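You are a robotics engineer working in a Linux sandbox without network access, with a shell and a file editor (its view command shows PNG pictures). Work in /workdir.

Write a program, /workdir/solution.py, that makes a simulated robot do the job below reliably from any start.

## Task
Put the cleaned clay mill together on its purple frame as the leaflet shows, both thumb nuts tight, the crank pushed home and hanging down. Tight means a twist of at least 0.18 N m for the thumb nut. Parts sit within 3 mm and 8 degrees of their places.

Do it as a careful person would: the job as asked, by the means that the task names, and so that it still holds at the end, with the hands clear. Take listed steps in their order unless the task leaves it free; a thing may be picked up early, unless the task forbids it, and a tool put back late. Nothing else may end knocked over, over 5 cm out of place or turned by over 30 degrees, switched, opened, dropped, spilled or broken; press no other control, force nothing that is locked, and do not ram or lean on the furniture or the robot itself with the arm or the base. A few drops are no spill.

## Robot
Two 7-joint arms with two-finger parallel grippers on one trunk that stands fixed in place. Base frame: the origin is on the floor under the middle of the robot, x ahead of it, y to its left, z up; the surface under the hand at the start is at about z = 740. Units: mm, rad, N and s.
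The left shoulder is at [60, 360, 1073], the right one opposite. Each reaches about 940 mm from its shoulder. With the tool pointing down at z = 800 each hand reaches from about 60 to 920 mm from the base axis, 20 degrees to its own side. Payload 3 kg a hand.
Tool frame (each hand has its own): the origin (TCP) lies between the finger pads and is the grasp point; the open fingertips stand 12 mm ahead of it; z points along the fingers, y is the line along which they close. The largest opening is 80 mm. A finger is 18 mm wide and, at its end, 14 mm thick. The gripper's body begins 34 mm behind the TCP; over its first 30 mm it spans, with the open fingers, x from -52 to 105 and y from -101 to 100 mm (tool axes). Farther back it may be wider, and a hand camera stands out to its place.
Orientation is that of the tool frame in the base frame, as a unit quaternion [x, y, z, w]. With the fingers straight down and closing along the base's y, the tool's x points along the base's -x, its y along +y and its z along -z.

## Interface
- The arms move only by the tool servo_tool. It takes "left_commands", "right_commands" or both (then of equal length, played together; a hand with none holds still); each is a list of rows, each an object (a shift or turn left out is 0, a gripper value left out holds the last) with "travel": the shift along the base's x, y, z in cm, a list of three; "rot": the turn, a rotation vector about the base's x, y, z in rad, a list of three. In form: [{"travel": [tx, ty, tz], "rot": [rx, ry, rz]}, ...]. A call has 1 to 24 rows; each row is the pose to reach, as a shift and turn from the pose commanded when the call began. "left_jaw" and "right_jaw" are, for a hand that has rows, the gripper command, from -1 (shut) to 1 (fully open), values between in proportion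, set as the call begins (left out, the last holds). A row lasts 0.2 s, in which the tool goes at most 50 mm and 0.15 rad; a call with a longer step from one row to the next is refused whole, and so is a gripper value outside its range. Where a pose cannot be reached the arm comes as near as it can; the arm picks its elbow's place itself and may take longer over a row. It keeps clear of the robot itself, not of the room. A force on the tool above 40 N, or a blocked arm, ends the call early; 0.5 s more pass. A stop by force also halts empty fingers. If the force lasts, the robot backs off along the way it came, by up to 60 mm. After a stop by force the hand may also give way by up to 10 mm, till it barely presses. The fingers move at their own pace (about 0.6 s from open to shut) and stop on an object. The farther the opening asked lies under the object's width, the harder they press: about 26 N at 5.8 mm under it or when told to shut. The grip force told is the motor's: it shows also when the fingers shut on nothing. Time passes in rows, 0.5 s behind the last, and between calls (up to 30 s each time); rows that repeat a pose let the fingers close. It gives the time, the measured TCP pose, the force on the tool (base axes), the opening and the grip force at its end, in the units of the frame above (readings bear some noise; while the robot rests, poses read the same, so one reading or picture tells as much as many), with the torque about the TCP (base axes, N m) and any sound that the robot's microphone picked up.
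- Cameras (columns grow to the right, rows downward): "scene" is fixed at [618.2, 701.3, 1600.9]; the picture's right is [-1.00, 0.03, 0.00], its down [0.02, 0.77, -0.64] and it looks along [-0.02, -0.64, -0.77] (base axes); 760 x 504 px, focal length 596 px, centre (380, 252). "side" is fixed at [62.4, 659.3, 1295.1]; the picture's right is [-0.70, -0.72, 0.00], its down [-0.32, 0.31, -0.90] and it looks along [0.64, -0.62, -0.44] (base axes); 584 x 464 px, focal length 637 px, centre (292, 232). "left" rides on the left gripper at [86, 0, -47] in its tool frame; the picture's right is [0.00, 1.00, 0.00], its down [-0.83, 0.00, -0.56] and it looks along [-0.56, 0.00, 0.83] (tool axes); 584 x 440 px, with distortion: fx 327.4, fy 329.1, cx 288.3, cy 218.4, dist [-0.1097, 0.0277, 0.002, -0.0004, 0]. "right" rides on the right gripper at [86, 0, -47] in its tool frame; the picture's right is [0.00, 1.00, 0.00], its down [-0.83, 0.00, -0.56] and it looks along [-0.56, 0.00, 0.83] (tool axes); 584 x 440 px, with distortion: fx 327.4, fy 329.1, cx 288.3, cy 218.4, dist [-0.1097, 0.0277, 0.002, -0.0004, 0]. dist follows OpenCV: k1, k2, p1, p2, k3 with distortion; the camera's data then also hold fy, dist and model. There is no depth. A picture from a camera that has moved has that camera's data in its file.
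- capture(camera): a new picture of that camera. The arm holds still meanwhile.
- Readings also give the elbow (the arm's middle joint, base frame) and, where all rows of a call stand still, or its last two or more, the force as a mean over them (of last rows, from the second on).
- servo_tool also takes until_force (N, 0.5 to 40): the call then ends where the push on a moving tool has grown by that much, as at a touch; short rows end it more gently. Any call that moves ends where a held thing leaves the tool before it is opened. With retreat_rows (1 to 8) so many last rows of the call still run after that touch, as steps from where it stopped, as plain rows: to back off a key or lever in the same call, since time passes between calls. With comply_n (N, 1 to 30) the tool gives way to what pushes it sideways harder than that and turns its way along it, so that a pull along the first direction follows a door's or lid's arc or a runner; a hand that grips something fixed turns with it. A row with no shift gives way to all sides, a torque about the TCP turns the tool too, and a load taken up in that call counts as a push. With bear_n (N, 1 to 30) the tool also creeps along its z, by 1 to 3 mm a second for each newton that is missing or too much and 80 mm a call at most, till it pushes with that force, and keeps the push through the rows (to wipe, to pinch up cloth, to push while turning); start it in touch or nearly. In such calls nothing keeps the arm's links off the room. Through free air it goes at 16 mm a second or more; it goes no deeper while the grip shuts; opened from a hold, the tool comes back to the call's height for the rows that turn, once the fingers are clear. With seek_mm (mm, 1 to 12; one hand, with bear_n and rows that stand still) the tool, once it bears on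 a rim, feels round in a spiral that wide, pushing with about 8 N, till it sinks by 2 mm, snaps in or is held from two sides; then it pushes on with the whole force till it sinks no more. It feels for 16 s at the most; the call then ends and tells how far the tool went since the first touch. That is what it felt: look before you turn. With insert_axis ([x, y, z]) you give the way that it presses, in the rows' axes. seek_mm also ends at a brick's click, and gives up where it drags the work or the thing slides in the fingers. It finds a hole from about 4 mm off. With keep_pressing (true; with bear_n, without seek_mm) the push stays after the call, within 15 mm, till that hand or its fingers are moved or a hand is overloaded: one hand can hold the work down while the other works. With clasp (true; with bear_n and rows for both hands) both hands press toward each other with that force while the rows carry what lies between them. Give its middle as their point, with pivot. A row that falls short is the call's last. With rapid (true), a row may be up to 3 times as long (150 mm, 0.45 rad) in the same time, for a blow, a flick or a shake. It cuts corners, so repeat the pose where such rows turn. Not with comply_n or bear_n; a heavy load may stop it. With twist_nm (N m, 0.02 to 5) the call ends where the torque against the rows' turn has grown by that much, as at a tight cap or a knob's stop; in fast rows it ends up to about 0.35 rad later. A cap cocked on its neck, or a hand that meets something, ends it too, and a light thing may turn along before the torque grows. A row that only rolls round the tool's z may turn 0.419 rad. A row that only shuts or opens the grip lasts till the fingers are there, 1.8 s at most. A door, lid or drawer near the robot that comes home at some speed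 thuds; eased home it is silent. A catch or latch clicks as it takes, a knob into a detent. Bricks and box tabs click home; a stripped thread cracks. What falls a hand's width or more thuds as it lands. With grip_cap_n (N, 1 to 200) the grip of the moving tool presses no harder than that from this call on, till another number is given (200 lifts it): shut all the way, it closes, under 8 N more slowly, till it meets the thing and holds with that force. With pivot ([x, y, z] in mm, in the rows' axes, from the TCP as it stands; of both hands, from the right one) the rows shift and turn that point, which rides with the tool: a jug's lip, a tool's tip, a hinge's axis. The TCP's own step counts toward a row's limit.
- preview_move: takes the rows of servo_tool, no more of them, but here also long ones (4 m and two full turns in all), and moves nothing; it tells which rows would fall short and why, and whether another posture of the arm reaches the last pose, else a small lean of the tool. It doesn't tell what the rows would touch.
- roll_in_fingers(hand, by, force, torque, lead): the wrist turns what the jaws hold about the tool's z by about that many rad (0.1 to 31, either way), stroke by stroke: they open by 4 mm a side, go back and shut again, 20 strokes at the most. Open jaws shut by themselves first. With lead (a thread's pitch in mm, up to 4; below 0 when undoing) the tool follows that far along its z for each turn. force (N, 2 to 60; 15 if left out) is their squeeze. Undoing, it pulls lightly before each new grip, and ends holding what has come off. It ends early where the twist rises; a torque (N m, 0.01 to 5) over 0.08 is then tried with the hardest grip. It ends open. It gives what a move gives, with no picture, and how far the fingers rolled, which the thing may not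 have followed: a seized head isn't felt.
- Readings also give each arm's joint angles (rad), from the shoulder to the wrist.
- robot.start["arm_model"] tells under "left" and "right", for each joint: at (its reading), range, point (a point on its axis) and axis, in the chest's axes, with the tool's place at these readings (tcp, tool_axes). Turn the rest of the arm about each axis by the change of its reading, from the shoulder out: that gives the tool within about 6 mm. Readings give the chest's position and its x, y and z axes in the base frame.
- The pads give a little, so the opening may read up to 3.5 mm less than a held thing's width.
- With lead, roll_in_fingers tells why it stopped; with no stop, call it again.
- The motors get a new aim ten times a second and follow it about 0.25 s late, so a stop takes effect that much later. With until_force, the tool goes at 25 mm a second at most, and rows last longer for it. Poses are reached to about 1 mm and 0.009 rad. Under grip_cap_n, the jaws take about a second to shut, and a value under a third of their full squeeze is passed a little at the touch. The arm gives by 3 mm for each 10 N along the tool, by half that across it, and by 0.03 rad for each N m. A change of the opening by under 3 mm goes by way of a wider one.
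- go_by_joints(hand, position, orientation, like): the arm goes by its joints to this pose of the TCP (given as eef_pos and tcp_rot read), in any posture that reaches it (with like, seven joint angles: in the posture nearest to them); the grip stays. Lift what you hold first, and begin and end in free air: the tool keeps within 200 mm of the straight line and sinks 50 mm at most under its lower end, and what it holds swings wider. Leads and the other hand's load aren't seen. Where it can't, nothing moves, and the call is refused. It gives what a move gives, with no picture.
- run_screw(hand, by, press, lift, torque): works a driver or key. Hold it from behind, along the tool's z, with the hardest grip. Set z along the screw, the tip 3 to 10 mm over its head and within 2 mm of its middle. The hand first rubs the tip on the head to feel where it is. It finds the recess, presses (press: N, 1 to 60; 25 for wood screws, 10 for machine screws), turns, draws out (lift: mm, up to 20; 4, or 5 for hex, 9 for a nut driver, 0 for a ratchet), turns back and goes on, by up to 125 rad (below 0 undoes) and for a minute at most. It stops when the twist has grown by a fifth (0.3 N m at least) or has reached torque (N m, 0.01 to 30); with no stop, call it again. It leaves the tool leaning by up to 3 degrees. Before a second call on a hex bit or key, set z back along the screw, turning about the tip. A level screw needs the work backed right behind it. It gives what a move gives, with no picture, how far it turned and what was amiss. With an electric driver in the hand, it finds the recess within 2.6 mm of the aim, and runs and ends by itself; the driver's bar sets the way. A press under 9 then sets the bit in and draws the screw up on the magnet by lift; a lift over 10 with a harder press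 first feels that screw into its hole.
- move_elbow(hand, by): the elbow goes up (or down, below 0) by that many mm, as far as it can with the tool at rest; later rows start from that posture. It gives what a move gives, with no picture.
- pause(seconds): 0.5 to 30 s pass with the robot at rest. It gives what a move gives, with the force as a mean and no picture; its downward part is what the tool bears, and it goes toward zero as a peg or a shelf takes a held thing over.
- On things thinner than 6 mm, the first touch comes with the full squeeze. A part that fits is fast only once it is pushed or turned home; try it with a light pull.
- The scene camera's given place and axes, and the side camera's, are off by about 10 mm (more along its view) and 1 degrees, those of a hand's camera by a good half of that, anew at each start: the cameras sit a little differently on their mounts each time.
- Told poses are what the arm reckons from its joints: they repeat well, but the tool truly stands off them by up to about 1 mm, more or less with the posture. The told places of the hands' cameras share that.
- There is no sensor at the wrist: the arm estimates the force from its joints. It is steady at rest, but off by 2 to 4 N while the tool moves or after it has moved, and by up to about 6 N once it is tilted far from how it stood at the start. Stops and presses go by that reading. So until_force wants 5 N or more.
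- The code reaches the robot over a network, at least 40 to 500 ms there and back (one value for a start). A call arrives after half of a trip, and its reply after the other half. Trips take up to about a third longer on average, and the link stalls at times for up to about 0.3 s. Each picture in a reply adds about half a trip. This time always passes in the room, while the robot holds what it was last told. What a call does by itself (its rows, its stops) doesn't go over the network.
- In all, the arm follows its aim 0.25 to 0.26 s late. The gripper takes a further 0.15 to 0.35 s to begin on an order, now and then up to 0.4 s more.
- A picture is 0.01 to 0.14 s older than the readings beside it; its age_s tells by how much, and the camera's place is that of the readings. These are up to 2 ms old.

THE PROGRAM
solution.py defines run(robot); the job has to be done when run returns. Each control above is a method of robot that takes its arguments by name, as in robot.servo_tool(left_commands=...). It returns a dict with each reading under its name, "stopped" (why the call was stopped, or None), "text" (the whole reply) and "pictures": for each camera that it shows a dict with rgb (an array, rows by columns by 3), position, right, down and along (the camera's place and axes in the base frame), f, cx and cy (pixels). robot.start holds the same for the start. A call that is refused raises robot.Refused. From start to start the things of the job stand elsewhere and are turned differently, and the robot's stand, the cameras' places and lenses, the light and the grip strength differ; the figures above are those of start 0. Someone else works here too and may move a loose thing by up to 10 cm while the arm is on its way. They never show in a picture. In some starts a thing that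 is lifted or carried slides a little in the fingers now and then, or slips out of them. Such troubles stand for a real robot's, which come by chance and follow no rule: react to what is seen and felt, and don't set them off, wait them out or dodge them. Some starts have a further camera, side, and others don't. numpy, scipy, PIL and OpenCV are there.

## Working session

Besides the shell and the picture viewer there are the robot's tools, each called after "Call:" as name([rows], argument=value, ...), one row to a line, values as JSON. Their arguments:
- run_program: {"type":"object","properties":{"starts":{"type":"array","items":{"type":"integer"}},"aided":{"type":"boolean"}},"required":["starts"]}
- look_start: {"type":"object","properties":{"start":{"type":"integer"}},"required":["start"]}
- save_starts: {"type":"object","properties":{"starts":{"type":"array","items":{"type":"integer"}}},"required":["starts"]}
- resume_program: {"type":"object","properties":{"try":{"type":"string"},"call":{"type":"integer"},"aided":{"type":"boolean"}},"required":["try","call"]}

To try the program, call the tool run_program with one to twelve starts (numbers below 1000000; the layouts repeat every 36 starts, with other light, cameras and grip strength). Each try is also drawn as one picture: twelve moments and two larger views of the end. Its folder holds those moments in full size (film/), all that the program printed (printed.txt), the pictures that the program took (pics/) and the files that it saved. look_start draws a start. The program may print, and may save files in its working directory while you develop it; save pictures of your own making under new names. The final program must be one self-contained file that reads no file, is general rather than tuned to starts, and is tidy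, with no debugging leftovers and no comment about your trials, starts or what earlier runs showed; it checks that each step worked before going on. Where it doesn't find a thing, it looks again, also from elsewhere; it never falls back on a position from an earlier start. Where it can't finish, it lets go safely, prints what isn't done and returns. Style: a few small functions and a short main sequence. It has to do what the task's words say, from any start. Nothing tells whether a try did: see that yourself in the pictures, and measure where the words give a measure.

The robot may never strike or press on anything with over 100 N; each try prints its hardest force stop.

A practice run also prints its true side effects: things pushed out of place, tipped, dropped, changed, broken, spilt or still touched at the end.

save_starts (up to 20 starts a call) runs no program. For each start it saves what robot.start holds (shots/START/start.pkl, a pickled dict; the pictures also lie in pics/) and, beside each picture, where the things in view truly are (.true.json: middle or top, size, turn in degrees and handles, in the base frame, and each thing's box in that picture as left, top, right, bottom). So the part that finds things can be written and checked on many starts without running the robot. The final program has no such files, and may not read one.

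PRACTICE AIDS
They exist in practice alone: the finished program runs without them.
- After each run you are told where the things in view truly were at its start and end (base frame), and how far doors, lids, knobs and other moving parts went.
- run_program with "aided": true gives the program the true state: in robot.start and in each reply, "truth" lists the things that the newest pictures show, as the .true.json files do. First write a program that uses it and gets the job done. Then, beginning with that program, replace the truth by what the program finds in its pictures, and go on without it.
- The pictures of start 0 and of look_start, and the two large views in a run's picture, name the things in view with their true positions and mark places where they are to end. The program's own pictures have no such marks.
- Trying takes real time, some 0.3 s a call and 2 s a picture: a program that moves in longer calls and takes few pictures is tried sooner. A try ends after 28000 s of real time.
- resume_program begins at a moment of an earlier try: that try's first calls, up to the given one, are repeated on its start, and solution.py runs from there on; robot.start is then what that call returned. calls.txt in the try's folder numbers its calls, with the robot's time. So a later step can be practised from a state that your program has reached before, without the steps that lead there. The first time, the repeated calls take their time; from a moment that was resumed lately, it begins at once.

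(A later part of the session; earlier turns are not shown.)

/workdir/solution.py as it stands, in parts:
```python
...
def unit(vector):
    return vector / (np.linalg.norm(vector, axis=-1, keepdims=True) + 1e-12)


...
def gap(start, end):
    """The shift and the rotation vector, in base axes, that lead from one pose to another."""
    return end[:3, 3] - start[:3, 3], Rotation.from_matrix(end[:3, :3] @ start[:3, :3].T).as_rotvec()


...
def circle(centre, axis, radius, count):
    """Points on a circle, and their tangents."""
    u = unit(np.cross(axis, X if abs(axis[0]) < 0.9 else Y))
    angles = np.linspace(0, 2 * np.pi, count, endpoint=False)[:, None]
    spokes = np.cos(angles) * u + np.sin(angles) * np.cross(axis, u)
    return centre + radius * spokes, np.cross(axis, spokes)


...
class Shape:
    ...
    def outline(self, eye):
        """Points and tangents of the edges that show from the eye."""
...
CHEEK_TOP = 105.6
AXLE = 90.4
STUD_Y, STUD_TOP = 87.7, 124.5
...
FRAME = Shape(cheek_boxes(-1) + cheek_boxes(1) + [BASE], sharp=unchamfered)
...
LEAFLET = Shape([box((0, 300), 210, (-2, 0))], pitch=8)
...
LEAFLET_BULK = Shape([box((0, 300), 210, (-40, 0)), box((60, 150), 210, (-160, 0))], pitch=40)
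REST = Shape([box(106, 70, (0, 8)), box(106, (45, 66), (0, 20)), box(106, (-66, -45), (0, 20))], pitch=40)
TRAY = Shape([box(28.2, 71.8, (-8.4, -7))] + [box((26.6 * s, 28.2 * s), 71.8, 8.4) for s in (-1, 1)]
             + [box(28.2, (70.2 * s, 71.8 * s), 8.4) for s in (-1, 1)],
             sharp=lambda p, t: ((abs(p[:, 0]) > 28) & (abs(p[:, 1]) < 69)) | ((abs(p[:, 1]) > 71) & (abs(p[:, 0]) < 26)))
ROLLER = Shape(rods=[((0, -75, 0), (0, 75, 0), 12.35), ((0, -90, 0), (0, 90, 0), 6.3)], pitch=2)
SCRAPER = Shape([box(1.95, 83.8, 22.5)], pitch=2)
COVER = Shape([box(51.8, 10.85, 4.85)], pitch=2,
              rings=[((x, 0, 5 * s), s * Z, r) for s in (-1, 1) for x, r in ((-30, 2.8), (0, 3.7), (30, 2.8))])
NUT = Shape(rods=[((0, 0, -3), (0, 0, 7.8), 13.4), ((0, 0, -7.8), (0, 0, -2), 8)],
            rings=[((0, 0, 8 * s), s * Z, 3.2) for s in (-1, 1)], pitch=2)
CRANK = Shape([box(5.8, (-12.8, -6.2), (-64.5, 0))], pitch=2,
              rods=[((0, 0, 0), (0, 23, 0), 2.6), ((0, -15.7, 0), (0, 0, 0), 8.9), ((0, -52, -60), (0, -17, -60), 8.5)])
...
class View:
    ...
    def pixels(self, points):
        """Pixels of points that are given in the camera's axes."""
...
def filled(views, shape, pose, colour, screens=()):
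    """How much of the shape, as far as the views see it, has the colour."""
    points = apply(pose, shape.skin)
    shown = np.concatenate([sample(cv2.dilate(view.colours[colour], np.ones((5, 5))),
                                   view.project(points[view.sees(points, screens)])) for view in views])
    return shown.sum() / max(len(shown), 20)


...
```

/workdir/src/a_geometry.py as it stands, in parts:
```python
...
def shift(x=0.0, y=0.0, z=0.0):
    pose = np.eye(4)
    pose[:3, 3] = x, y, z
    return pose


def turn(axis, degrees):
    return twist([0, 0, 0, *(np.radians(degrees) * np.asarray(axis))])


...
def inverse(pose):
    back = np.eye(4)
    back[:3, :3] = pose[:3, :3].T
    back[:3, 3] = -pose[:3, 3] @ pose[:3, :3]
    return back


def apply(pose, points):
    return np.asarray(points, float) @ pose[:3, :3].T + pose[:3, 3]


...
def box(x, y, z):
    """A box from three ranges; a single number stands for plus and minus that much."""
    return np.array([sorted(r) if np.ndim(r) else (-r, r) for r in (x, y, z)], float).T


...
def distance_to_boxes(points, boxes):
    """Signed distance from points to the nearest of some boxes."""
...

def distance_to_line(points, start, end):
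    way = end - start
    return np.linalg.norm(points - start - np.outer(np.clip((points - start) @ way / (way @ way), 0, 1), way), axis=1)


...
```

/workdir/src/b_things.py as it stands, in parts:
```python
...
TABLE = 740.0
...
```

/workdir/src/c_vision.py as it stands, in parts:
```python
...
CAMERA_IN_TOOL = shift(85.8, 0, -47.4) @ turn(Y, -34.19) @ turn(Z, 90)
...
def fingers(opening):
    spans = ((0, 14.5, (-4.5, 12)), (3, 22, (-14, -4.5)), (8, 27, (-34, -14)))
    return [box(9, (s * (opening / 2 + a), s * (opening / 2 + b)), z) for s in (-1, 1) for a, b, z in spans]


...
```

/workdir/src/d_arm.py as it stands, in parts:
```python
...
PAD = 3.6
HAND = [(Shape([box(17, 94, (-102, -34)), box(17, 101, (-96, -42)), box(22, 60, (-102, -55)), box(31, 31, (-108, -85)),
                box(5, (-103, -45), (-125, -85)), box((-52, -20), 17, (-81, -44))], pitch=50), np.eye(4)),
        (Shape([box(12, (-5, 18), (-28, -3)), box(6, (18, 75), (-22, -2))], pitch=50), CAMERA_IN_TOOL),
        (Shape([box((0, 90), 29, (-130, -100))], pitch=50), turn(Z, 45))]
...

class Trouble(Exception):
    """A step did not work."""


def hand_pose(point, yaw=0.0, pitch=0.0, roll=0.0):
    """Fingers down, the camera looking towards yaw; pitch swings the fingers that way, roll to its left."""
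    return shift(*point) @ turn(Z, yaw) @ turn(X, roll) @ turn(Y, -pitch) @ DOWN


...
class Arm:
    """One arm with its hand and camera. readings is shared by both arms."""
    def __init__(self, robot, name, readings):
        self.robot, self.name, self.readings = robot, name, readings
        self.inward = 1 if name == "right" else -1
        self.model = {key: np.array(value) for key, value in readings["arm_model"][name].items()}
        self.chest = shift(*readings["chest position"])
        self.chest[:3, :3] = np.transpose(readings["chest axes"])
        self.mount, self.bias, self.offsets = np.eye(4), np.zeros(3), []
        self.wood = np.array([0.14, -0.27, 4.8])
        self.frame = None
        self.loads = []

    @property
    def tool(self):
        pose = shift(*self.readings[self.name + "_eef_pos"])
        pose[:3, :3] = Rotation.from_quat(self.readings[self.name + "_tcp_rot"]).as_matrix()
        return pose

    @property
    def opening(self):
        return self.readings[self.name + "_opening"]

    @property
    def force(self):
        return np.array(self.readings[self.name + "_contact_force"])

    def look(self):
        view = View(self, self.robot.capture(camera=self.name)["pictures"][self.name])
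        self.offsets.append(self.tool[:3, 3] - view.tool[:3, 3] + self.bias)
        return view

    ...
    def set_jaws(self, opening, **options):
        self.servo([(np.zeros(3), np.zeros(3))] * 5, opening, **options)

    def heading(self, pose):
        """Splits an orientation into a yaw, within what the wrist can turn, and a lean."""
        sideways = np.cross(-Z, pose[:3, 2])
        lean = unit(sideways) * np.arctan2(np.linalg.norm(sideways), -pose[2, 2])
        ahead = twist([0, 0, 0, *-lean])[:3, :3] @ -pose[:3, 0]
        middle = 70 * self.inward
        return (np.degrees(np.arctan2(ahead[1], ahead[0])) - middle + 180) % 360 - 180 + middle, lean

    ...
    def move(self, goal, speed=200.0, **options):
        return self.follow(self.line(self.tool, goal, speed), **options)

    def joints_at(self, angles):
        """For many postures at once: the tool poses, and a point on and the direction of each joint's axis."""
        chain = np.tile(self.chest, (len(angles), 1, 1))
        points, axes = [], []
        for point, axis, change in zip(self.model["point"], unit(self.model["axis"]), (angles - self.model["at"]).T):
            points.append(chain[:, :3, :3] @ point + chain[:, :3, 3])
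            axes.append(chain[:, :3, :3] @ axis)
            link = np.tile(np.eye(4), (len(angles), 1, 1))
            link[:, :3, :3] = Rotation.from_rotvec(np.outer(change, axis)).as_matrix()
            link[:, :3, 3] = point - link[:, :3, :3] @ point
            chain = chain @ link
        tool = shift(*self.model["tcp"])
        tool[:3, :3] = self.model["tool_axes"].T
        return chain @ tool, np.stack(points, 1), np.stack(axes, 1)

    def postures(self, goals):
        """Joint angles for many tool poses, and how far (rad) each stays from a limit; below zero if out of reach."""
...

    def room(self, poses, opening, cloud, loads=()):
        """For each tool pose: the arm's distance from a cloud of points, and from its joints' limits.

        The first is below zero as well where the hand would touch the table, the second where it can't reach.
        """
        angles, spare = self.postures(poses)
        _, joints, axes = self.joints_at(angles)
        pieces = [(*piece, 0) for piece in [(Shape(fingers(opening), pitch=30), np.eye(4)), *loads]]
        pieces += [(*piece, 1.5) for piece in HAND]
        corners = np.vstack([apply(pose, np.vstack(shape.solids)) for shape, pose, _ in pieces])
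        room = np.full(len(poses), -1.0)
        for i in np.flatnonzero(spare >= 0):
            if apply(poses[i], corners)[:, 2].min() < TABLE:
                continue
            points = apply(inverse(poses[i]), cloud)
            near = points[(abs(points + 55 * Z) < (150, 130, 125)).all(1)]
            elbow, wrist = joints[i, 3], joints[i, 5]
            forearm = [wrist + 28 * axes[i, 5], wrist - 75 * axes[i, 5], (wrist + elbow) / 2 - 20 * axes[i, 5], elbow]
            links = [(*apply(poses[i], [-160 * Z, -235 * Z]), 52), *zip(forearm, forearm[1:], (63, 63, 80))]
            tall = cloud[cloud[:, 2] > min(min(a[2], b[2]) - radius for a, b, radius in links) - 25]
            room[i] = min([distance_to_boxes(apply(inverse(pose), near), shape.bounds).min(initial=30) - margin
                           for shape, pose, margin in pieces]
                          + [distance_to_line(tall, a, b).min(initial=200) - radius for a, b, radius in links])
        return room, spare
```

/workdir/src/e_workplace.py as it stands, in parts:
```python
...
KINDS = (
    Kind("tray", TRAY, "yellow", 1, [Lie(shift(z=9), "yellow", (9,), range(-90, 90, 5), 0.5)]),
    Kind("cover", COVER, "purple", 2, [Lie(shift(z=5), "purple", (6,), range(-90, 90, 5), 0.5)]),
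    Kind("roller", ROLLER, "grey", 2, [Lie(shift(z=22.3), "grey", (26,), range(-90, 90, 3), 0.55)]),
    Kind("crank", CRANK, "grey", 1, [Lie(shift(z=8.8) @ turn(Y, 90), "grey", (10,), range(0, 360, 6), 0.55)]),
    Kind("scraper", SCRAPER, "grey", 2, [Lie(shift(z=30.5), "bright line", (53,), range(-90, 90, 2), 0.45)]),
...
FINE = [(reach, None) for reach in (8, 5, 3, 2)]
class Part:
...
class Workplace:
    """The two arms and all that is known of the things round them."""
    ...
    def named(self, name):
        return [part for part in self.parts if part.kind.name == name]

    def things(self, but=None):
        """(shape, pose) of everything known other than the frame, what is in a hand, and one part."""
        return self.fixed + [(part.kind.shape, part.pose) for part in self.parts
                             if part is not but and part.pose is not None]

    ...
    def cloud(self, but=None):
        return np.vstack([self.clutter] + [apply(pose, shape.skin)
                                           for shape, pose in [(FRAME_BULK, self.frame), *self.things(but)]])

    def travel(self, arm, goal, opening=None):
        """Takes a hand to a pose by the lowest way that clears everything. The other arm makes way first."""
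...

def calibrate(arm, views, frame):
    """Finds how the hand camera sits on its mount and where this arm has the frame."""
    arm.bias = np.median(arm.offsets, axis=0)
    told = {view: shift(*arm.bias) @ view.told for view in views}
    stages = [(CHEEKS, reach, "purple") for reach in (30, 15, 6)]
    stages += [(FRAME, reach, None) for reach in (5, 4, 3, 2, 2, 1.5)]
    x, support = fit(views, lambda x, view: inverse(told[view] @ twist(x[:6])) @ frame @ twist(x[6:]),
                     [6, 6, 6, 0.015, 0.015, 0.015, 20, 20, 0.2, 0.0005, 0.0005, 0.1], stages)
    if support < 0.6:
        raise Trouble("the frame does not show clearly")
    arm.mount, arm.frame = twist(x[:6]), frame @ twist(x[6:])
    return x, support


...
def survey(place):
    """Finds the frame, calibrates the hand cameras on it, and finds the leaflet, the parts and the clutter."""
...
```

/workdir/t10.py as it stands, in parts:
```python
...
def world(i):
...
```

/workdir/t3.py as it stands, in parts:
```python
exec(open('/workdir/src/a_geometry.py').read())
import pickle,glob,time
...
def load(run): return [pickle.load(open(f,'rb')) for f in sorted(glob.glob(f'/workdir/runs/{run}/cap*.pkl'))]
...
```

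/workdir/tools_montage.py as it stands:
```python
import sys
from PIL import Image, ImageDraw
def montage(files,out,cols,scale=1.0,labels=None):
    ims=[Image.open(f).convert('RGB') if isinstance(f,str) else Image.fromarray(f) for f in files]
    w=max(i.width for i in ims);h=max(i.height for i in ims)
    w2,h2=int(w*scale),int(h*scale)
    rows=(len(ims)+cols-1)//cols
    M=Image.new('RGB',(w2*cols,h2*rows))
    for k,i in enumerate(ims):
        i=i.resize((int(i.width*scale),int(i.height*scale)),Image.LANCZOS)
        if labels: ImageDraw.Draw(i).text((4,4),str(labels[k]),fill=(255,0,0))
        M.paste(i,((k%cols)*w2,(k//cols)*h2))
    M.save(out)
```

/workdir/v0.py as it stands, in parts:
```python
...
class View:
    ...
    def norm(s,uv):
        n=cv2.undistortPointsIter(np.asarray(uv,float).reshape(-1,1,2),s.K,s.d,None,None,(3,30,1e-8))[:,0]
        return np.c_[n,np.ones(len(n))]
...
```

```bash
cd /workdir && cat > src/f_grips.py <<'E'


# ---------------------------------------------------------------- choosing grips

HOVER = 55.0


class Grip:
    """A tool pose on a part, with the pads at a point or slid ahead of it.

    Fingers that come down askew turn the part as they shut: pose is the grip before that, hold after.
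    A leaning hand dips no deeper than an upright one, unless it has to hold a round part by its middle.
    """

    def __init__(self, point, width, yaw, numbers, limits, axes=np.eye(4), centred=False):
        self.remake = lambda change: Grip(point, width, yaw, np.clip(numbers + change, *limits), limits, axes, centred)
        pitch, roll, slide, skew = numbers
        sin, cos = (wave(np.radians(np.abs([pitch, roll, skew]))) for wave in (np.sin, np.cos))
        self.width, self.opening = width, (width + 11 + 18 * sin[2]) / cos[2]
        lift = 0 if centred else 9 * sin[0] + (self.opening / 2 + 14.5) * sin[1] - 8.4 * (1 - cos[0] * cos[1])
        pads = apply(shift(*point) @ turn(Z, yaw), (slide, 0, lift))
        self.pose, self.hold = (axes @ hand_pose(pads, yaw + more, pitch, roll) @ shift(z=-PAD) for more in (skew, 0))
        self.cost = np.abs(numbers) @ (1 / 40, 1 / 30, 1 / 60, 1 / 20)


def grips(point, width, yaws, pitches=(0,), rolls=(0,), slides=(0,), skews=(0,), **manner):
    table = np.array(list(itertools.product(pitches, rolls, slides, skews)))
    return [Grip(point, width, yaw, row, (table.min(0), table.max(0)), **manner) for yaw in yaws for row in table]


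# fitting: grips to put a part in with; fetching: grips that only move it; turns: its ways of sitting, with their costs.
Method = namedtuple("Method", "fitting fetching turns entry")
ALONG, ACROSS, ANY_WAY = (90, -90), (0, 180), range(0, 360, 30)
LEANS = (0, 7, -7, 15, -15, -25, -35, -48)
EITHER_END = [(turn(Z, yaw), 0) for yaw in ACROSS]
METHODS = {
    "tray": Method(grips((0, 0, 8), 58, ALONG, (-26,), slides=(-16,)),
                   grips((0, 0, 3), 58, ALONG, LEANS, slides=(0, -55, 55))
                   + [grip for end in (-71, 71) for grip in grips((0, end, 4), 2, ACROSS, LEANS, (0, -15, 15), (0, -13, 13))],
                   EITHER_END, 40),
    "roller": Method(grips((0, 0, 0), 25, ALONG, rolls=(0, -5, 5, -10, 10, -15, 15), slides=(-4,), centred=True),
                     grips((0, 0, 0), 25, ALONG, (0, -15), (0, -15, 15), (0, -15, 15), centred=True),
                     [(turn(Y, roll) @ end, abs(roll) / 80) for roll in range(-65, 66, 5) for end, _ in EITHER_END], 24),
    "scraper": Method(grips((0, 0, 21), 4, ALONG, (0, -15, -30), slides=(-18,)), [], EITHER_END, 48),
    "cover": Method(grips((0, 0, 5.4), 22, ACROSS, LEANS[:7], slides=(0, -20, 20)),
                    grips((0, 0, 5.2), 22, ACROSS, LEANS, (0, -5, 5), (0, -48, 48), (0, -20, 20, -45, 45)), EITHER_END, 22),
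    "nut": Method(grips((0, 0, 4), 27, ANY_WAY), grips((0, 0, 2.5), 27, range(0, 360, 15), LEANS, (0, -8, 8)),
                  [(turn(Z, yaw), 0) for yaw in ANY_WAY], 13),
    "crank": Method(grips((-60, -41, 1.5), 17, (90,), (20,), axes=turn(Y, -90)),
                    grips((-60, -34, 1.5), 17, ALONG, LEANS, axes=turn(Y, -90))
                    + grips((-30, -9.5, 3), 6.5, ACROSS, LEANS, axes=turn(Y, -90)), [(turn(Y, 90), 0)], 27)}
IMPOSSIBLE = 50.0


def strain(arm, tools, openings, cloud, ways_out):
    """How tight a fit each tool pose and the ways out of it are for the arm."""
    total, openings = np.zeros(len(tools)), np.broadcast_to(openings, len(tools))
    for way_out in (lambda tool: tool, *ways_out):
        left = np.flatnonzero(total < IMPOSSIBLE + 20)
        if len(left):
            room, spare = arm.room([way_out(tools[i]) for i in left], openings[left], cloud)
            tight = 3 * np.exp(-room / 4) + 3 * np.exp(-spare / 0.2) + IMPOSSIBLE * ((room < 0.2) | (spare < 0.01))
            total[left] = np.maximum(total[left], tight)
    return total


def cost_to_pick(arm, options, pose, cloud):
    ways_out = [lambda tool: tool @ shift(z=-20), lambda tool: tool @ shift(z=-HOVER), lambda tool: shift(z=30) @ tool]
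    tools, openings, costs = zip(*((pose @ grip.pose, grip.opening, grip.cost) for grip in options))
    return strain(arm, tools, openings, cloud, ways_out) + costs


def cost_to_fit(arm, holds, opening, method, seat, cloud):
    """Costs by hold and by way of turning the part in its seat."""
    tools = [arm.frame @ seat @ turned @ hold for hold in holds for turned, _ in method.turns]
    costs = strain(arm, tools, opening, cloud, [lambda tool: shift(z=method.entry) @ tool])
    return costs.reshape(len(holds), -1) + [cost for _, cost in method.turns]


def best_grip(arm, options, pose, cloud):
    """The cheapest grip and its cost; where all are tight, small changes of the best ones are tried too."""
    options, costs, random = list(options), cost_to_pick(arm, options, pose, cloud), np.random.default_rng(0)
    for scale in (3, 3, 2, 2, 1, 1, 0.5):
        if 2.5 < costs.min() < 2000:
            options += [options[i].remake(scale * random.normal(0, (2, 1, 4, 3))) for i in np.repeat(costs.argsort()[:10], 6)]
            costs = np.r_[costs, cost_to_pick(arm, options[len(costs):], pose, cloud)]
    return options[costs.argmin()], costs.min()
E
python - <<'E'
s=open('src/d_arm.py').read()
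a=s.index('    def room(')
s=s[:a]+'''    def room(self, poses, openings, cloud, loads=()):
        """For each tool pose: the arm's distance from a cloud of points, and from its joints' limits.

        Both are below zero where the pose is out of reach, the first also where the hand would be in the table.
        """
        angles, spare = self.postures(poses)
        _, joints, axes = self.joints_at(angles)
        room, openings = np.full(len(poses), -30.0), np.broadcast_to(openings, len(poses))
        for i in np.flatnonzero(spare >= 0):
            pieces = [(fingers(openings[i]), np.eye(4), 0), *((boxes, pose, 1.5) for boxes, pose in HAND),
                      *((shape.bounds, pose, 0) for shape, pose in loads)]
            if min(lowest(boxes, poses[i] @ pose) - 2 * margin for boxes, pose, margin in pieces[:4]) < TABLE:
                continue
            points = apply(inverse(poses[i]), cloud)
            near = points[(abs(points + 55 * Z) < (140, 130, 110)).all(1)]
            elbow, wrist, across = joints[i, 3], joints[i, 5], axes[i, 5]
            forearm = [wrist + 28 * across, wrist - 75 * across, (wrist + elbow) / 2 - 20 * across, elbow]
            links = [(*apply(poses[i], [-160 * Z, -235 * Z]), 52), *zip(forearm, forearm[1:], (63, 63, 80))]
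            tall = cloud[cloud[:, 2] > min(min(a[2], b[2]) - radius for a, b, radius in links) - 25]
            room[i] = min([distance_to_boxes(apply(inverse(pose), near), boxes).min(initial=25) - margin
                           for boxes, pose, margin in pieces]
                          + [distance_to_line(tall, a, b).min(initial=200) - radius for a, b, radius in links])
        return room, spare
'''
a=s.index('HAND = '); b=s.index('\n\nclass Trouble')
s=s[:a]+'''HAND = [([box(17, 94, (-102, -34)), box(17, 101, (-96, -42)), box(22, 60, (-102, -55)), box(31, 31, (-108, -85)),
          box(5, (-103, -45), (-125, -85)), box((-52, -20), 17, (-81, -44))], np.eye(4)),
        ([box(12, (-5, 18), (-28, -3)), box(6, (18, 75), (-22, -2))], CAMERA_IN_TOOL),
        ([box((0, 90), 29, (-130, -100))], turn(Z, 45)),
        *(([box(41, 17, (-150, -104)), box(17, 41, (-150, -104))], turn(Z, angle)) for angle in (0, 45))]
'''+s[b:]
open('src/d_arm.py','w').write(s)
s=open('src/a_geometry.py').read()
s=s.replace('''def distance_to_line''','''def lowest(boxes, pose):
    return (np.asarray(boxes) * pose[2, :3]).min(1).sum(1).min() + pose[2, 3]


def distance_to_line''')
open('src/a_geometry.py','w').write(s)
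E
cat > tmp/x.py <<'E'
exec(open('/workdir/t10.py').read().split("\nif __name__")[0])
for i,names in ((0,('roller','cover')),(7,('cover',)),(19,('nut',)),(25,('roller',)),(33,('nut',)),(16,('tray',)),(25,('tray',))):
    place=world(i)
    if 'tray' not in names: place.named('tray')[0].pose=None
    for name in names:
      for part in place.named(name):
        if part.pose[0,3]<700: continue
        m=METHODS[name]; out=f'{i} {name} {part.pose[:2,3].round()}'; t0=time.time()
        for arm in place.arms:
            g,c=best_grip(arm,m.fetching,part.pose,place.cloud()); T=part.pose@g.pose; y,l=arm.heading(T)
            r=arm.room([T],g.opening,place.cloud(part))
            num=dict(zip(g.remake.__code__.co_freevars,g.remake.__closure__))['numbers'].cell_contents
            out+=' | %.1f own %.1f yaw %.0f %s room %.1f spare %.2f'%(c,g.cost,y,num.round(),r[0][0],r[1][0]) if c<200 else ' | -'
        print(out,'%.0fs'%(time.time()-t0))
E
python - < tmp/x.py
```

```text
0 roller [708. 297.] | 1.8 own 0.3 yaw -80 [-5.  5. -3.  0.] room 3.0 spare 0.98 | - 1s
0 cover [ 928. -206.] | - | 3.9 own 2.5 yaw 157 [-42.  -5.  16.  20.] room 6.0 spare 0.28 5s
7 cover [ 831. -275.] | - | 1.0 own 0.2 yaw 33 [7 0 0 0] room 8.5 spare 0.61 3s
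7 cover [856. -38.] | 6.1 own 3.6 yaw -218 [-24.  -5.  48.  41.] room 3.2 spare 0.19 | - 5s
19 nut [798.  51.] | 2.4 own 0.4 yaw -180 [-7 -8  0  0] room 4.4 spare 0.23 | 57.8 own 0.6 yaw 179 [-12.  -8.   0.   0.] room -1.6 spare 0.02 3s
25 roller [783. 266.] | 2.4 own 0.5 yaw -94 [ 0.  8. 15.  0.] room 1.9 spare 0.80 | - 1s
25 roller [726. 271.] | 0.8 own 0.0 yaw -94 [0 0 0 0] room 5.4 spare 0.91 | - 0s
33 nut [794. 123.] | 1.1 own 0.0 yaw 0 [0 0 0 0] room 5.3 spare 0.47 | - 3s
33 nut [802. -53.] | 58.0 own 0.6 yaw 1 [14. -8.  0.  0.] room -1.7 spare 0.01 | 2.5 own 0.2 yaw 0 [ 4. -3.  0.  0.] room 5.3 spare 0.14 4s
16 tray [ 944. -307.] | - | 2.1 own 0.7 yaw 66 [  7 -15   0   0] room 21.3 spare 0.45 0s
25 tray [ 926. -183.] | - | 2.6 own 0.8 yaw 209 [-27.   3.   5.   0.] room 4.9 spare 0.25 4s
```

```bash
cd /workdir && python - <<'E'
s=open('src/d_arm.py').read()
s=s.replace("        self.loads = []\n","        self.part = self.held = self.gripped = None\n")
s=s.replace('''    def look(self):''','''    @property
    def loads(self):
        return [(self.part.kind.shape, self.held)] if self.part else []

    def look(self):''')
s=s.replace('''    def joints_at(''','''    def feel(self, goal, force=8.0, speed=25.0, **options):
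        """Moves gently till the goal or a touch; returns how much of the way is left."""
        self.move(goal, speed, until_force=force, **options)
        return np.linalg.norm(gap(self.tool, goal)[0])

    def joints_at(''')
open('src/d_arm.py','w').write(s)
s=open('src/f_grips.py').read()
for a in ('40','24','48','22','13'): s=s.replace(f', {a}),\n    "',f', {a} * Z),\n    "')
s=s.replace("0)], 27)}","0)], -27 * Y)}")
a=s.index('def cost_to_fit'); b=s.index('def best_grip')
s=s[:a]+'''def best_turn(arm, hold, opening, method, seat, cloud):
    """The easiest of the ways in which a part, held like that, may sit in its seat, and its cost."""
    tools = [arm.frame @ seat @ turned @ hold for turned, _ in method.turns]
    costs = strain(arm, tools, opening, cloud, [lambda tool: shift(*arm.frame[:3, :3] @ method.entry) @ tool])
    costs += [cost for _, cost in method.turns]
    return seat @ method.turns[costs.argmin()][0], costs.min()


'''+s[b:]
open('src/f_grips.py','w').write(s)
s=open('src/e_workplace.py').read()
s=s.replace('''

def calibrate(''','''
    def confirm(self, part, view):
        """Corrects a loose part's pose by a close view; forgets it if the part isn't there any more."""
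        shape, colour, screens = part.kind.shape, part.kind.colour, self.screens(part)
        pose, support = refine([view], shape, part.pose, (3, 3, 0.05, 0.01, 0.01, 2), [(14, None), *FINE], screens)
        part.pose = pose if support > 0.35 and filled([view], shape, pose, colour, screens) > 0.6 else None
        return part.pose is not None


def calibrate(''')
open('src/e_workplace.py','w').write(s)
E
grep -n '\* Z),$\|\* Y)}' src/f_grips.py | wc -l
cat > src/g_handling.py <<'E'


# ---------------------------------------------------------------- taking and putting

def take(place, part, arm, grip):
    """Picks a part up, after a last look at it."""
    place.travel(arm, part.pose @ grip.pose @ shift(z=-HOVER), grip.opening)
    if not place.confirm(part, arm.look()):
        raise Trouble(f"the {part.kind.name} is no longer where it was")
    goal = part.pose @ grip.pose
    arm.move(goal @ shift(z=-HOVER + 10))
    if arm.feel(goal) > 3:
        raise Trouble(f"the hand met something above the {part.kind.name}")
    arm.set_jaws(0)
    if abs(arm.opening - grip.width) > 6:
        raise Trouble(f"the fingers missed the {part.kind.name}")
    arm.part, arm.held, arm.gripped, part.pose = part, inverse(grip.hold), arm.opening, None
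    arm.move(shift(z=30) @ arm.tool, 40)


def let_go(arm, pose, play=10):
    """Opens the hand on a part that now has that pose, and draws back."""
    arm.set_jaws(arm.gripped + play)
    arm.part.pose, arm.part = pose, None
    arm.move(arm.tool @ shift(z=-8), 40)
    arm.move(shift(z=45) @ arm.tool, 100)


def free_spot(place, arm):
    """A pose on the open table, within easy reach of the hands, for the part that an arm holds."""
    cloud, method, lie = place.cloud(), METHODS[arm.part.kind.name], arm.part.kind.lies[0]
    spots = np.array(list(itertools.product(range(420, 660, 30), range(-300, 301, 30))))
    space = np.array([np.linalg.norm(cloud[:, :2] - spot, axis=1).min() for spot in spots])
    spots = spots[np.argsort(np.linalg.norm(spots - (540, 0), axis=1) / 5 - np.minimum(space, 130))[:4]]
    poses = [shift(*spot, TABLE) @ turn(Z, yaw) @ lie.pose for spot in spots for yaw in ANY_WAY]
    costs = strain(arm, [pose @ inverse(arm.held) for pose in poses], arm.gripped + 10, cloud, [])
    plain = sorted(method.fitting, key=lambda grip: grip.cost)[:2]
    for taker in place.arms:
        costs += [min(cost_to_pick(taker, plain, pose, cloud).min(), 5) for pose in poses]
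    return poses[costs.argmin()]


def fetch(place, part):
    """Moves a part from an awkward place to the open table."""
    options = METHODS[part.kind.name].fetching
    arm, grip, cost = min(((arm, *best_grip(arm, options, part.pose, place.cloud())) for arm in place.arms),
                          key=lambda plan: plan[2])
    if cost > IMPOSSIBLE:
        raise Trouble(f"no hand can get at the {part.kind.name}")
    take(place, part, arm, grip)
    spot = free_spot(place, arm)
    place.travel(arm, shift(z=30) @ spot @ grip.hold)
    arm.feel(spot @ grip.hold)
    let_go(arm, spot)


def plan_fitting(place, parts, seat):
    """The part, arm and grip that fill a seat most easily, or None if no part can go straight in."""
    method, plans = METHODS[parts[0].kind.name], []
    for part, arm in itertools.product(parts, place.arms):
        costs, cloud = cost_to_pick(arm, method.fitting, part.pose, place.cloud()), place.cloud(part)
        order = [(costs[i], method.fitting[i]) for i in costs.argsort() if costs[i] < IMPOSSIBLE]
        totals = ((cost + best_turn(arm, grip.hold, grip.width + 4, method, seat, cloud)[1], part, arm, grip)
                  for cost, grip in order)
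        plans += itertools.islice((plan for plan in totals if plan[0] < IMPOSSIBLE), 4)
    return min(plans, key=lambda plan: plan[0])[1:] if plans else None


def see_load(place, arm, view):
    """Finds how the held part sits in the fingers."""
    shape = arm.part.kind.shape
    pose, support = refine([view], shape, view.tool @ arm.held, (1.5, 1, 0.5, 0.3, 1, 0.7),
                           [(20, None), (14, None), *FINE], about=view.tool @ shift(z=PAD))
    arm.held = inverse(view.tool) @ pose
    return support


def see_frame(place, view):
    """The frame's pose as this view has it."""
    screens = place.things() + [(shape, view.tool @ pose) for shape, pose in view.arm.loads]
    return refine([view], FRAME, view.arm.frame, (0.5, 0.5, 0.2, 0.03, 0.03, 0.3), FINE, screens,
                  about=view.arm.frame @ shift(z=CHEEK_TOP))[0]


def line_up(place, arm, target):
    """Brings the held part to a pose in the frame's axes, judging both by the same picture."""
    for _ in range(4):
        view = arm.look()
        see_load(place, arm, view)
        frame = see_frame(place, view)
        change = frame @ target @ inverse(view.tool @ arm.held)
        corners = apply(frame @ target, np.vstack(arm.part.kind.shape.solids))
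        if abs(apply(change, corners) - corners).max() < 0.3:
            break
        arm.move(change @ arm.tool, 30)
    return frame


def bring(place, parts, seat):
    """Takes one of some like parts and lines it up just outside its seat. Returns the arm and the part's pose to be."""
    method = METHODS[parts[0].kind.name]
    plan = plan_fitting(place, parts, seat)
    if plan is None:
        fetch(place, parts[0])
        plan = plan_fitting(place, parts, seat)
    part, arm, grip = plan
    take(place, part, arm, grip)
    see_load(place, arm, arm.look())
    seat, _ = best_turn(arm, inverse(arm.held), grip.width + 4, method, seat, place.cloud())
    place.travel(arm, arm.frame @ shift(*method.entry + 8 * unit(method.entry)) @ seat @ inverse(arm.held))
    line_up(place, arm, shift(*method.entry) @ seat)
    return arm, seat
E
cat > src/y_debug.py <<'E'


# ================================================================ DEBUG (dev only)
import pickle, time, os, traceback
np.set_printoptions(suppress=True, linewidth=200, precision=2)
_LOG = open('log.txt', 'w')
_N = {'call': 0, 'pic': 0}
def log(*a):
    print(*a, file=_LOG, flush=True)
def six(T):
    return np.r_[T[:3, 3], np.degrees(Rotation.from_matrix(T[:3, :3]).as_rotvec())].round(2)
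class Spy:
    def __init__(self, robot):
        self.robot, self.start, self.Refused = robot, robot.start, robot.Refused
    def __getattr__(self, name):
        def call(**k):
            r = getattr(self.robot, name)(**k); _N['call'] += 1
            if name == 'capture':
                _N['picture'] = r['pictures'][k['camera']]; return r
            h = k.get('hand') or ('left' if 'left_commands' in k else 'right')
            rows = k.get(h + '_commands')
            opts = {a: (round(b, 2) if isinstance(b, float) else b) for a, b in k.items() if 'commands' not in a}
            known = ('left_', 'right_', 'chest', 'time_s', 'text', 'pictures', 'truth')
            extra = {a: b for a, b in r.items() if not a.startswith(known) and b is not None}
            log(f"#{_N['call']} t{r.get('time_s', 0):.0f} {h[0]}", name if not rows else f"{len(rows)}r {(np.array(rows[-1]['travel']) * 10).round(1)}", opts or '',
                '->', r.get(h + '_eef_pos'), 'F', r.get(h + '_contact_force'), 'M', r.get(h + '_wrist_torque'), 'o', r.get(h + '_opening'), r.get(h + '_grasp_force'), extra or '')
            return r
        return call
_look = Arm.look
def _look2(self):
    v = _look(self); v.n = _N['call']
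    pickle.dump(dict(arm=self.name, picture={k: x for k, x in _N['picture'].items()}, opening=self.opening, state=state(_N['place'], False)), open(f'v{v.n:03d}.pkl', 'wb'))
    return v
Arm.look = _look2
_NAMES = {id(globals()[n]): n for n in 'FRAME TRAY ROLLER SCRAPER COVER NUT CRANK LEAFLET'.split()}
_refine = refine
def refine(views, shape, pose, *a, **k):
    p, s = _refine(views, shape, pose, *a, **k)
    if len(views) == 1 and hasattr(views[0], 'n'):
        v = views[0]; d = gap(pose, p)
        log(f"   v{v.n} {_NAMES.get(id(shape))} sup {s:.2f} moved", d[0], np.degrees(d[1]), 'at', p[:3, 3])
        c = inverse(v.pose) @ p; q = apply(c, shape.outline(inverse(c)[:3, 3])[0])
        with open(f'o{v.n:03d}.pkl', 'ab') as f: pickle.dump((_NAMES.get(id(shape)), s, v.pixels(q[q[:, 2] > 5])), f)
    return p, s
def state(place, full=True):
    return dict(arms=[{k: (place.parts.index(v) if k == 'part' and v is not None else v) for k, v in vars(a).items() if k not in ('robot', 'readings')} for a in place.arms],
                parts=[{k: v for k, v in vars(p).items() if k != 'kind'} for p in place.parts], frame=place.frame,
                fixed=[p for _, p in place.fixed], clutter=place.clutter if full else None)
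def checkpoint(place, name):
    pickle.dump((_N['call'], state(place)), open(f'c_{name}.pkl', 'wb')); log('=====', name, 'call', _N['call'], 'cpu %.0f' % time.process_time())
def restore(robot, file):
    _N['call'], s = pickle.load(open(file, 'rb'))
    place = Workplace.__new__(Workplace); readings = dict(robot.start)
    place.parts = [Part(kind) for kind in KINDS for _ in range(kind.count)]
    for p, d in zip(place.parts, s['parts']): vars(p).update(d)
    place.arms = [Arm.__new__(Arm) for _ in range(2)]
    for a, d in zip(place.arms, s['arms']):
        vars(a).update(d, robot=robot, readings=readings); a.part = None if a.part is None else place.parts[a.part]
    place.frame, place.fixed, place.clutter = s['frame'], list(zip((LEAFLET_BULK, REST), s['fixed'])), s['clutter']
    _N['place'] = place
    return place
E
cat > src/z_try.py <<'E'


SEATS=[('tray',shift(z=15)),('roller',shift(13.5,0,AXLE)),('roller',shift(-13.5,0,AXLE+1)),('scraper',shift(41.85,0,87)),('scraper',shift(-41.85,0,87)),
 ('cover',shift(0,STUD_Y,110.6)),('cover',shift(0,-STUD_Y,110.6))]
def run(robot):
    robot = Spy(robot)
    place = _N['place'] = Workplace(robot)
    try:
        survey(place); checkpoint(place, 'survey'); done = []
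        for k, (name, seat) in enumerate(SEATS):
            arm, seat = bring(place, [p for p in place.named(name) if p not in done], seat)
            part = arm.part; done.append(part)
            left = arm.feel(shift(*-METHODS[name].entry) @ arm.tool, 8, 15)
            print(name, arm.name, 'left %.1f' % left)
            see_load(place, arm, arm.look())
            if name == 'scraper': seat = shift(z=-4.2) @ seat
            let_go(arm, arm.frame @ seat, 7)
            v = arm.look(); f = see_frame(place, v)
            refine([v], part.kind.shape, f @ seat, (1, 1, 3, 1, 1, 1), [(14, None), *FINE], place.screens(part))
            checkpoint(place, f'{k}{name}')
    except Trouble as t:
        print(t)
E
cat > build.sh <<'E'
#!/bin/bash
cd /workdir; cat src/[a-h]_*.py "$@" > solution.py; python -m pyflakes solution.py 2>/dev/null | grep -v "unused\|redefinition" ; python -c "import solution"
E
chmod +x build.sh; ./build.sh src/y_debug.py src/z_try.py
cat > show.py <<'E'
"""show.py RUN n n n ... [cols] : overlays of the fits in these views"""
import sys,pickle,os,glob,numpy as np,cv2
from tools_montage import montage
d=glob.glob('/workdir/runs/'+sys.argv[1])[0]; ims=[]; lab=[]
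args=[a for a in sys.argv[2:] if '=' not in a]; o=dict(a.split('=') for a in sys.argv[2:] if '=' in a)
allv=sorted(int(os.path.basename(f)[1:-4]) for f in glob.glob(d+'/v*.pkl')); ns=[]
for a in args: ns+=[n for n in allv if int(a.split('-')[0])<=n<=int(a.split('-')[-1])]
for n in ns:
    im=pickle.load(open(f'{d}/v{n:03d}.pkl','rb'))['picture']['rgb'].copy()
    im=np.uint8(np.clip(im*min(2,130/np.median(im)),0,255)) if o.get('gain','1')=='1' else im
    fits={}
    if os.path.exists(f'{d}/o{n:03d}.pkl') and o.get('raw')!='1':
        with open(f'{d}/o{n:03d}.pkl','rb') as f:
            while f.peek(1):
                name,s,px=pickle.load(f)
                if s>=fits.get(name,(-1,))[0]: fits[name]=(s,px)
    for name,(s,px) in fits.items():
        for u,v in px:
            if abs(u)<2000 and abs(v)<2000: cv2.circle(im,(int(round(u)),int(round(v))),1,(0,255,0) if name=='FRAME' else (255,0,0),-1)
    ims.append(im[::-1,::-1].copy()); lab.append(f'{n} '+' '.join(f'{k}{v[0]:.2f}' for k,v in fits.items()))
montage(ims,'/workdir/tmp/a.png',int(o.get('c',4)),float(o.get('s',.75)),lab)
E
```

```text
6
```

Call:
run_program(starts=[0])

```text
start 0: the program ran to its end; ended at 278 s after 176 calls; force stops 1, the hardest at 40 N; side effects: cs cover is still touched; picture: runs/008_start0/film.png
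truly, at the start (base frame, mm): steel roller middle [652.0, 289.0, 763.0], turned -170.0 degrees; scraper plate middle [551.0, 271.0, 771.0], turned -80.0 degrees; bearing cover middle [930.0, -205.0, 745.0], turned -131.0 degrees; steel roller middle [708.0, 298.0, 763.0], turned 10.0 degrees; scraper plate middle [595.0, 278.0, 771.0], turned -80.0 degrees; bearing cover middle [508.0, 57.0, 745.0], turned 123.0 degrees; catch tray middle [825.0, -174.0, 749.0], turned -88.0 degrees; crank handle middle [583.0, -164.0, 749.0], turned -87.0 degrees; thumb nut middle [698.0, -183.0, 748.0], turned -123.0 degrees; thumb nut middle [667.0, -237.0, 748.0], turned 81.0 degrees; drying rest middle [630.0, 285.0, 750.0], turned -80.0 degrees; black daisy bead middle [625.0, -417.0, 759.0], turned 127.0 degrees; pink round bead middle [685.0, -394.0, 756.0], turned -159.0 degrees; pen blank middle [795.0, -405.0, 822.0], turned -90.0 degrees; yellow drum bead middle [685.0, -440.0, 757.0], turned 164.0 degrees; silver end cap middle [625.0, -463.0, 756.0], turned 90.0 degrees
truly, at the end (base frame, mm): steel roller middle [718.0, 0.0, 831.0], turned 0.0 degrees; scraper plate middle [555.0, -12.0, 745.0], turned -75.0 degrees; bearing cover middle [674.0, -58.0, 882.0], turned -117.0 degrees; steel roller middle [692.0, 0.0, 831.0], turned -180.0 degrees; scraper plate middle [743.0, -11.0, 815.0], turned -96.0 degrees; bearing cover middle [705.0, 88.0, 851.0], turned 90.0 degrees; catch tray middle [705.0, -1.0, 755.0], turned -90.0 degrees; crank handle middle [583.0, -164.0, 749.0], turned -87.0 degrees; thumb nut middle [698.0, -183.0, 748.0], turned -123.0 degrees; thumb nut middle [667.0, -237.0, 748.0], turned 81.0 degrees; leaflet middle [888.0, 144.0, 873.0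], turned -82.0 degrees; drying rest middle [630.0, 285.0, 750.0], turned -80.0 degrees; pink round bead middle [685.0, -394.0, 756.0], turned -159.0 degrees; black daisy bead middle [625.0, -417.0, 759.0], turned 127.0 degrees; pen blank middle [795.0, -405.0, 822.0], turned -90.0 degrees; yellow drum bead middle [685.0, -440.0, 757.0], turned 164.0 degrees
tray right left 2.2
roller left left 1.0
roller left left 0.2
scraper left left 2.7
scraper left left 1.4
cover left left 0.9
the right arm was stopped on its way (stopped in row 13 (right hand): the force on the tool passed its limit at 40 N (the readings are from after the stop); the commanded pose is now the measured one)
```

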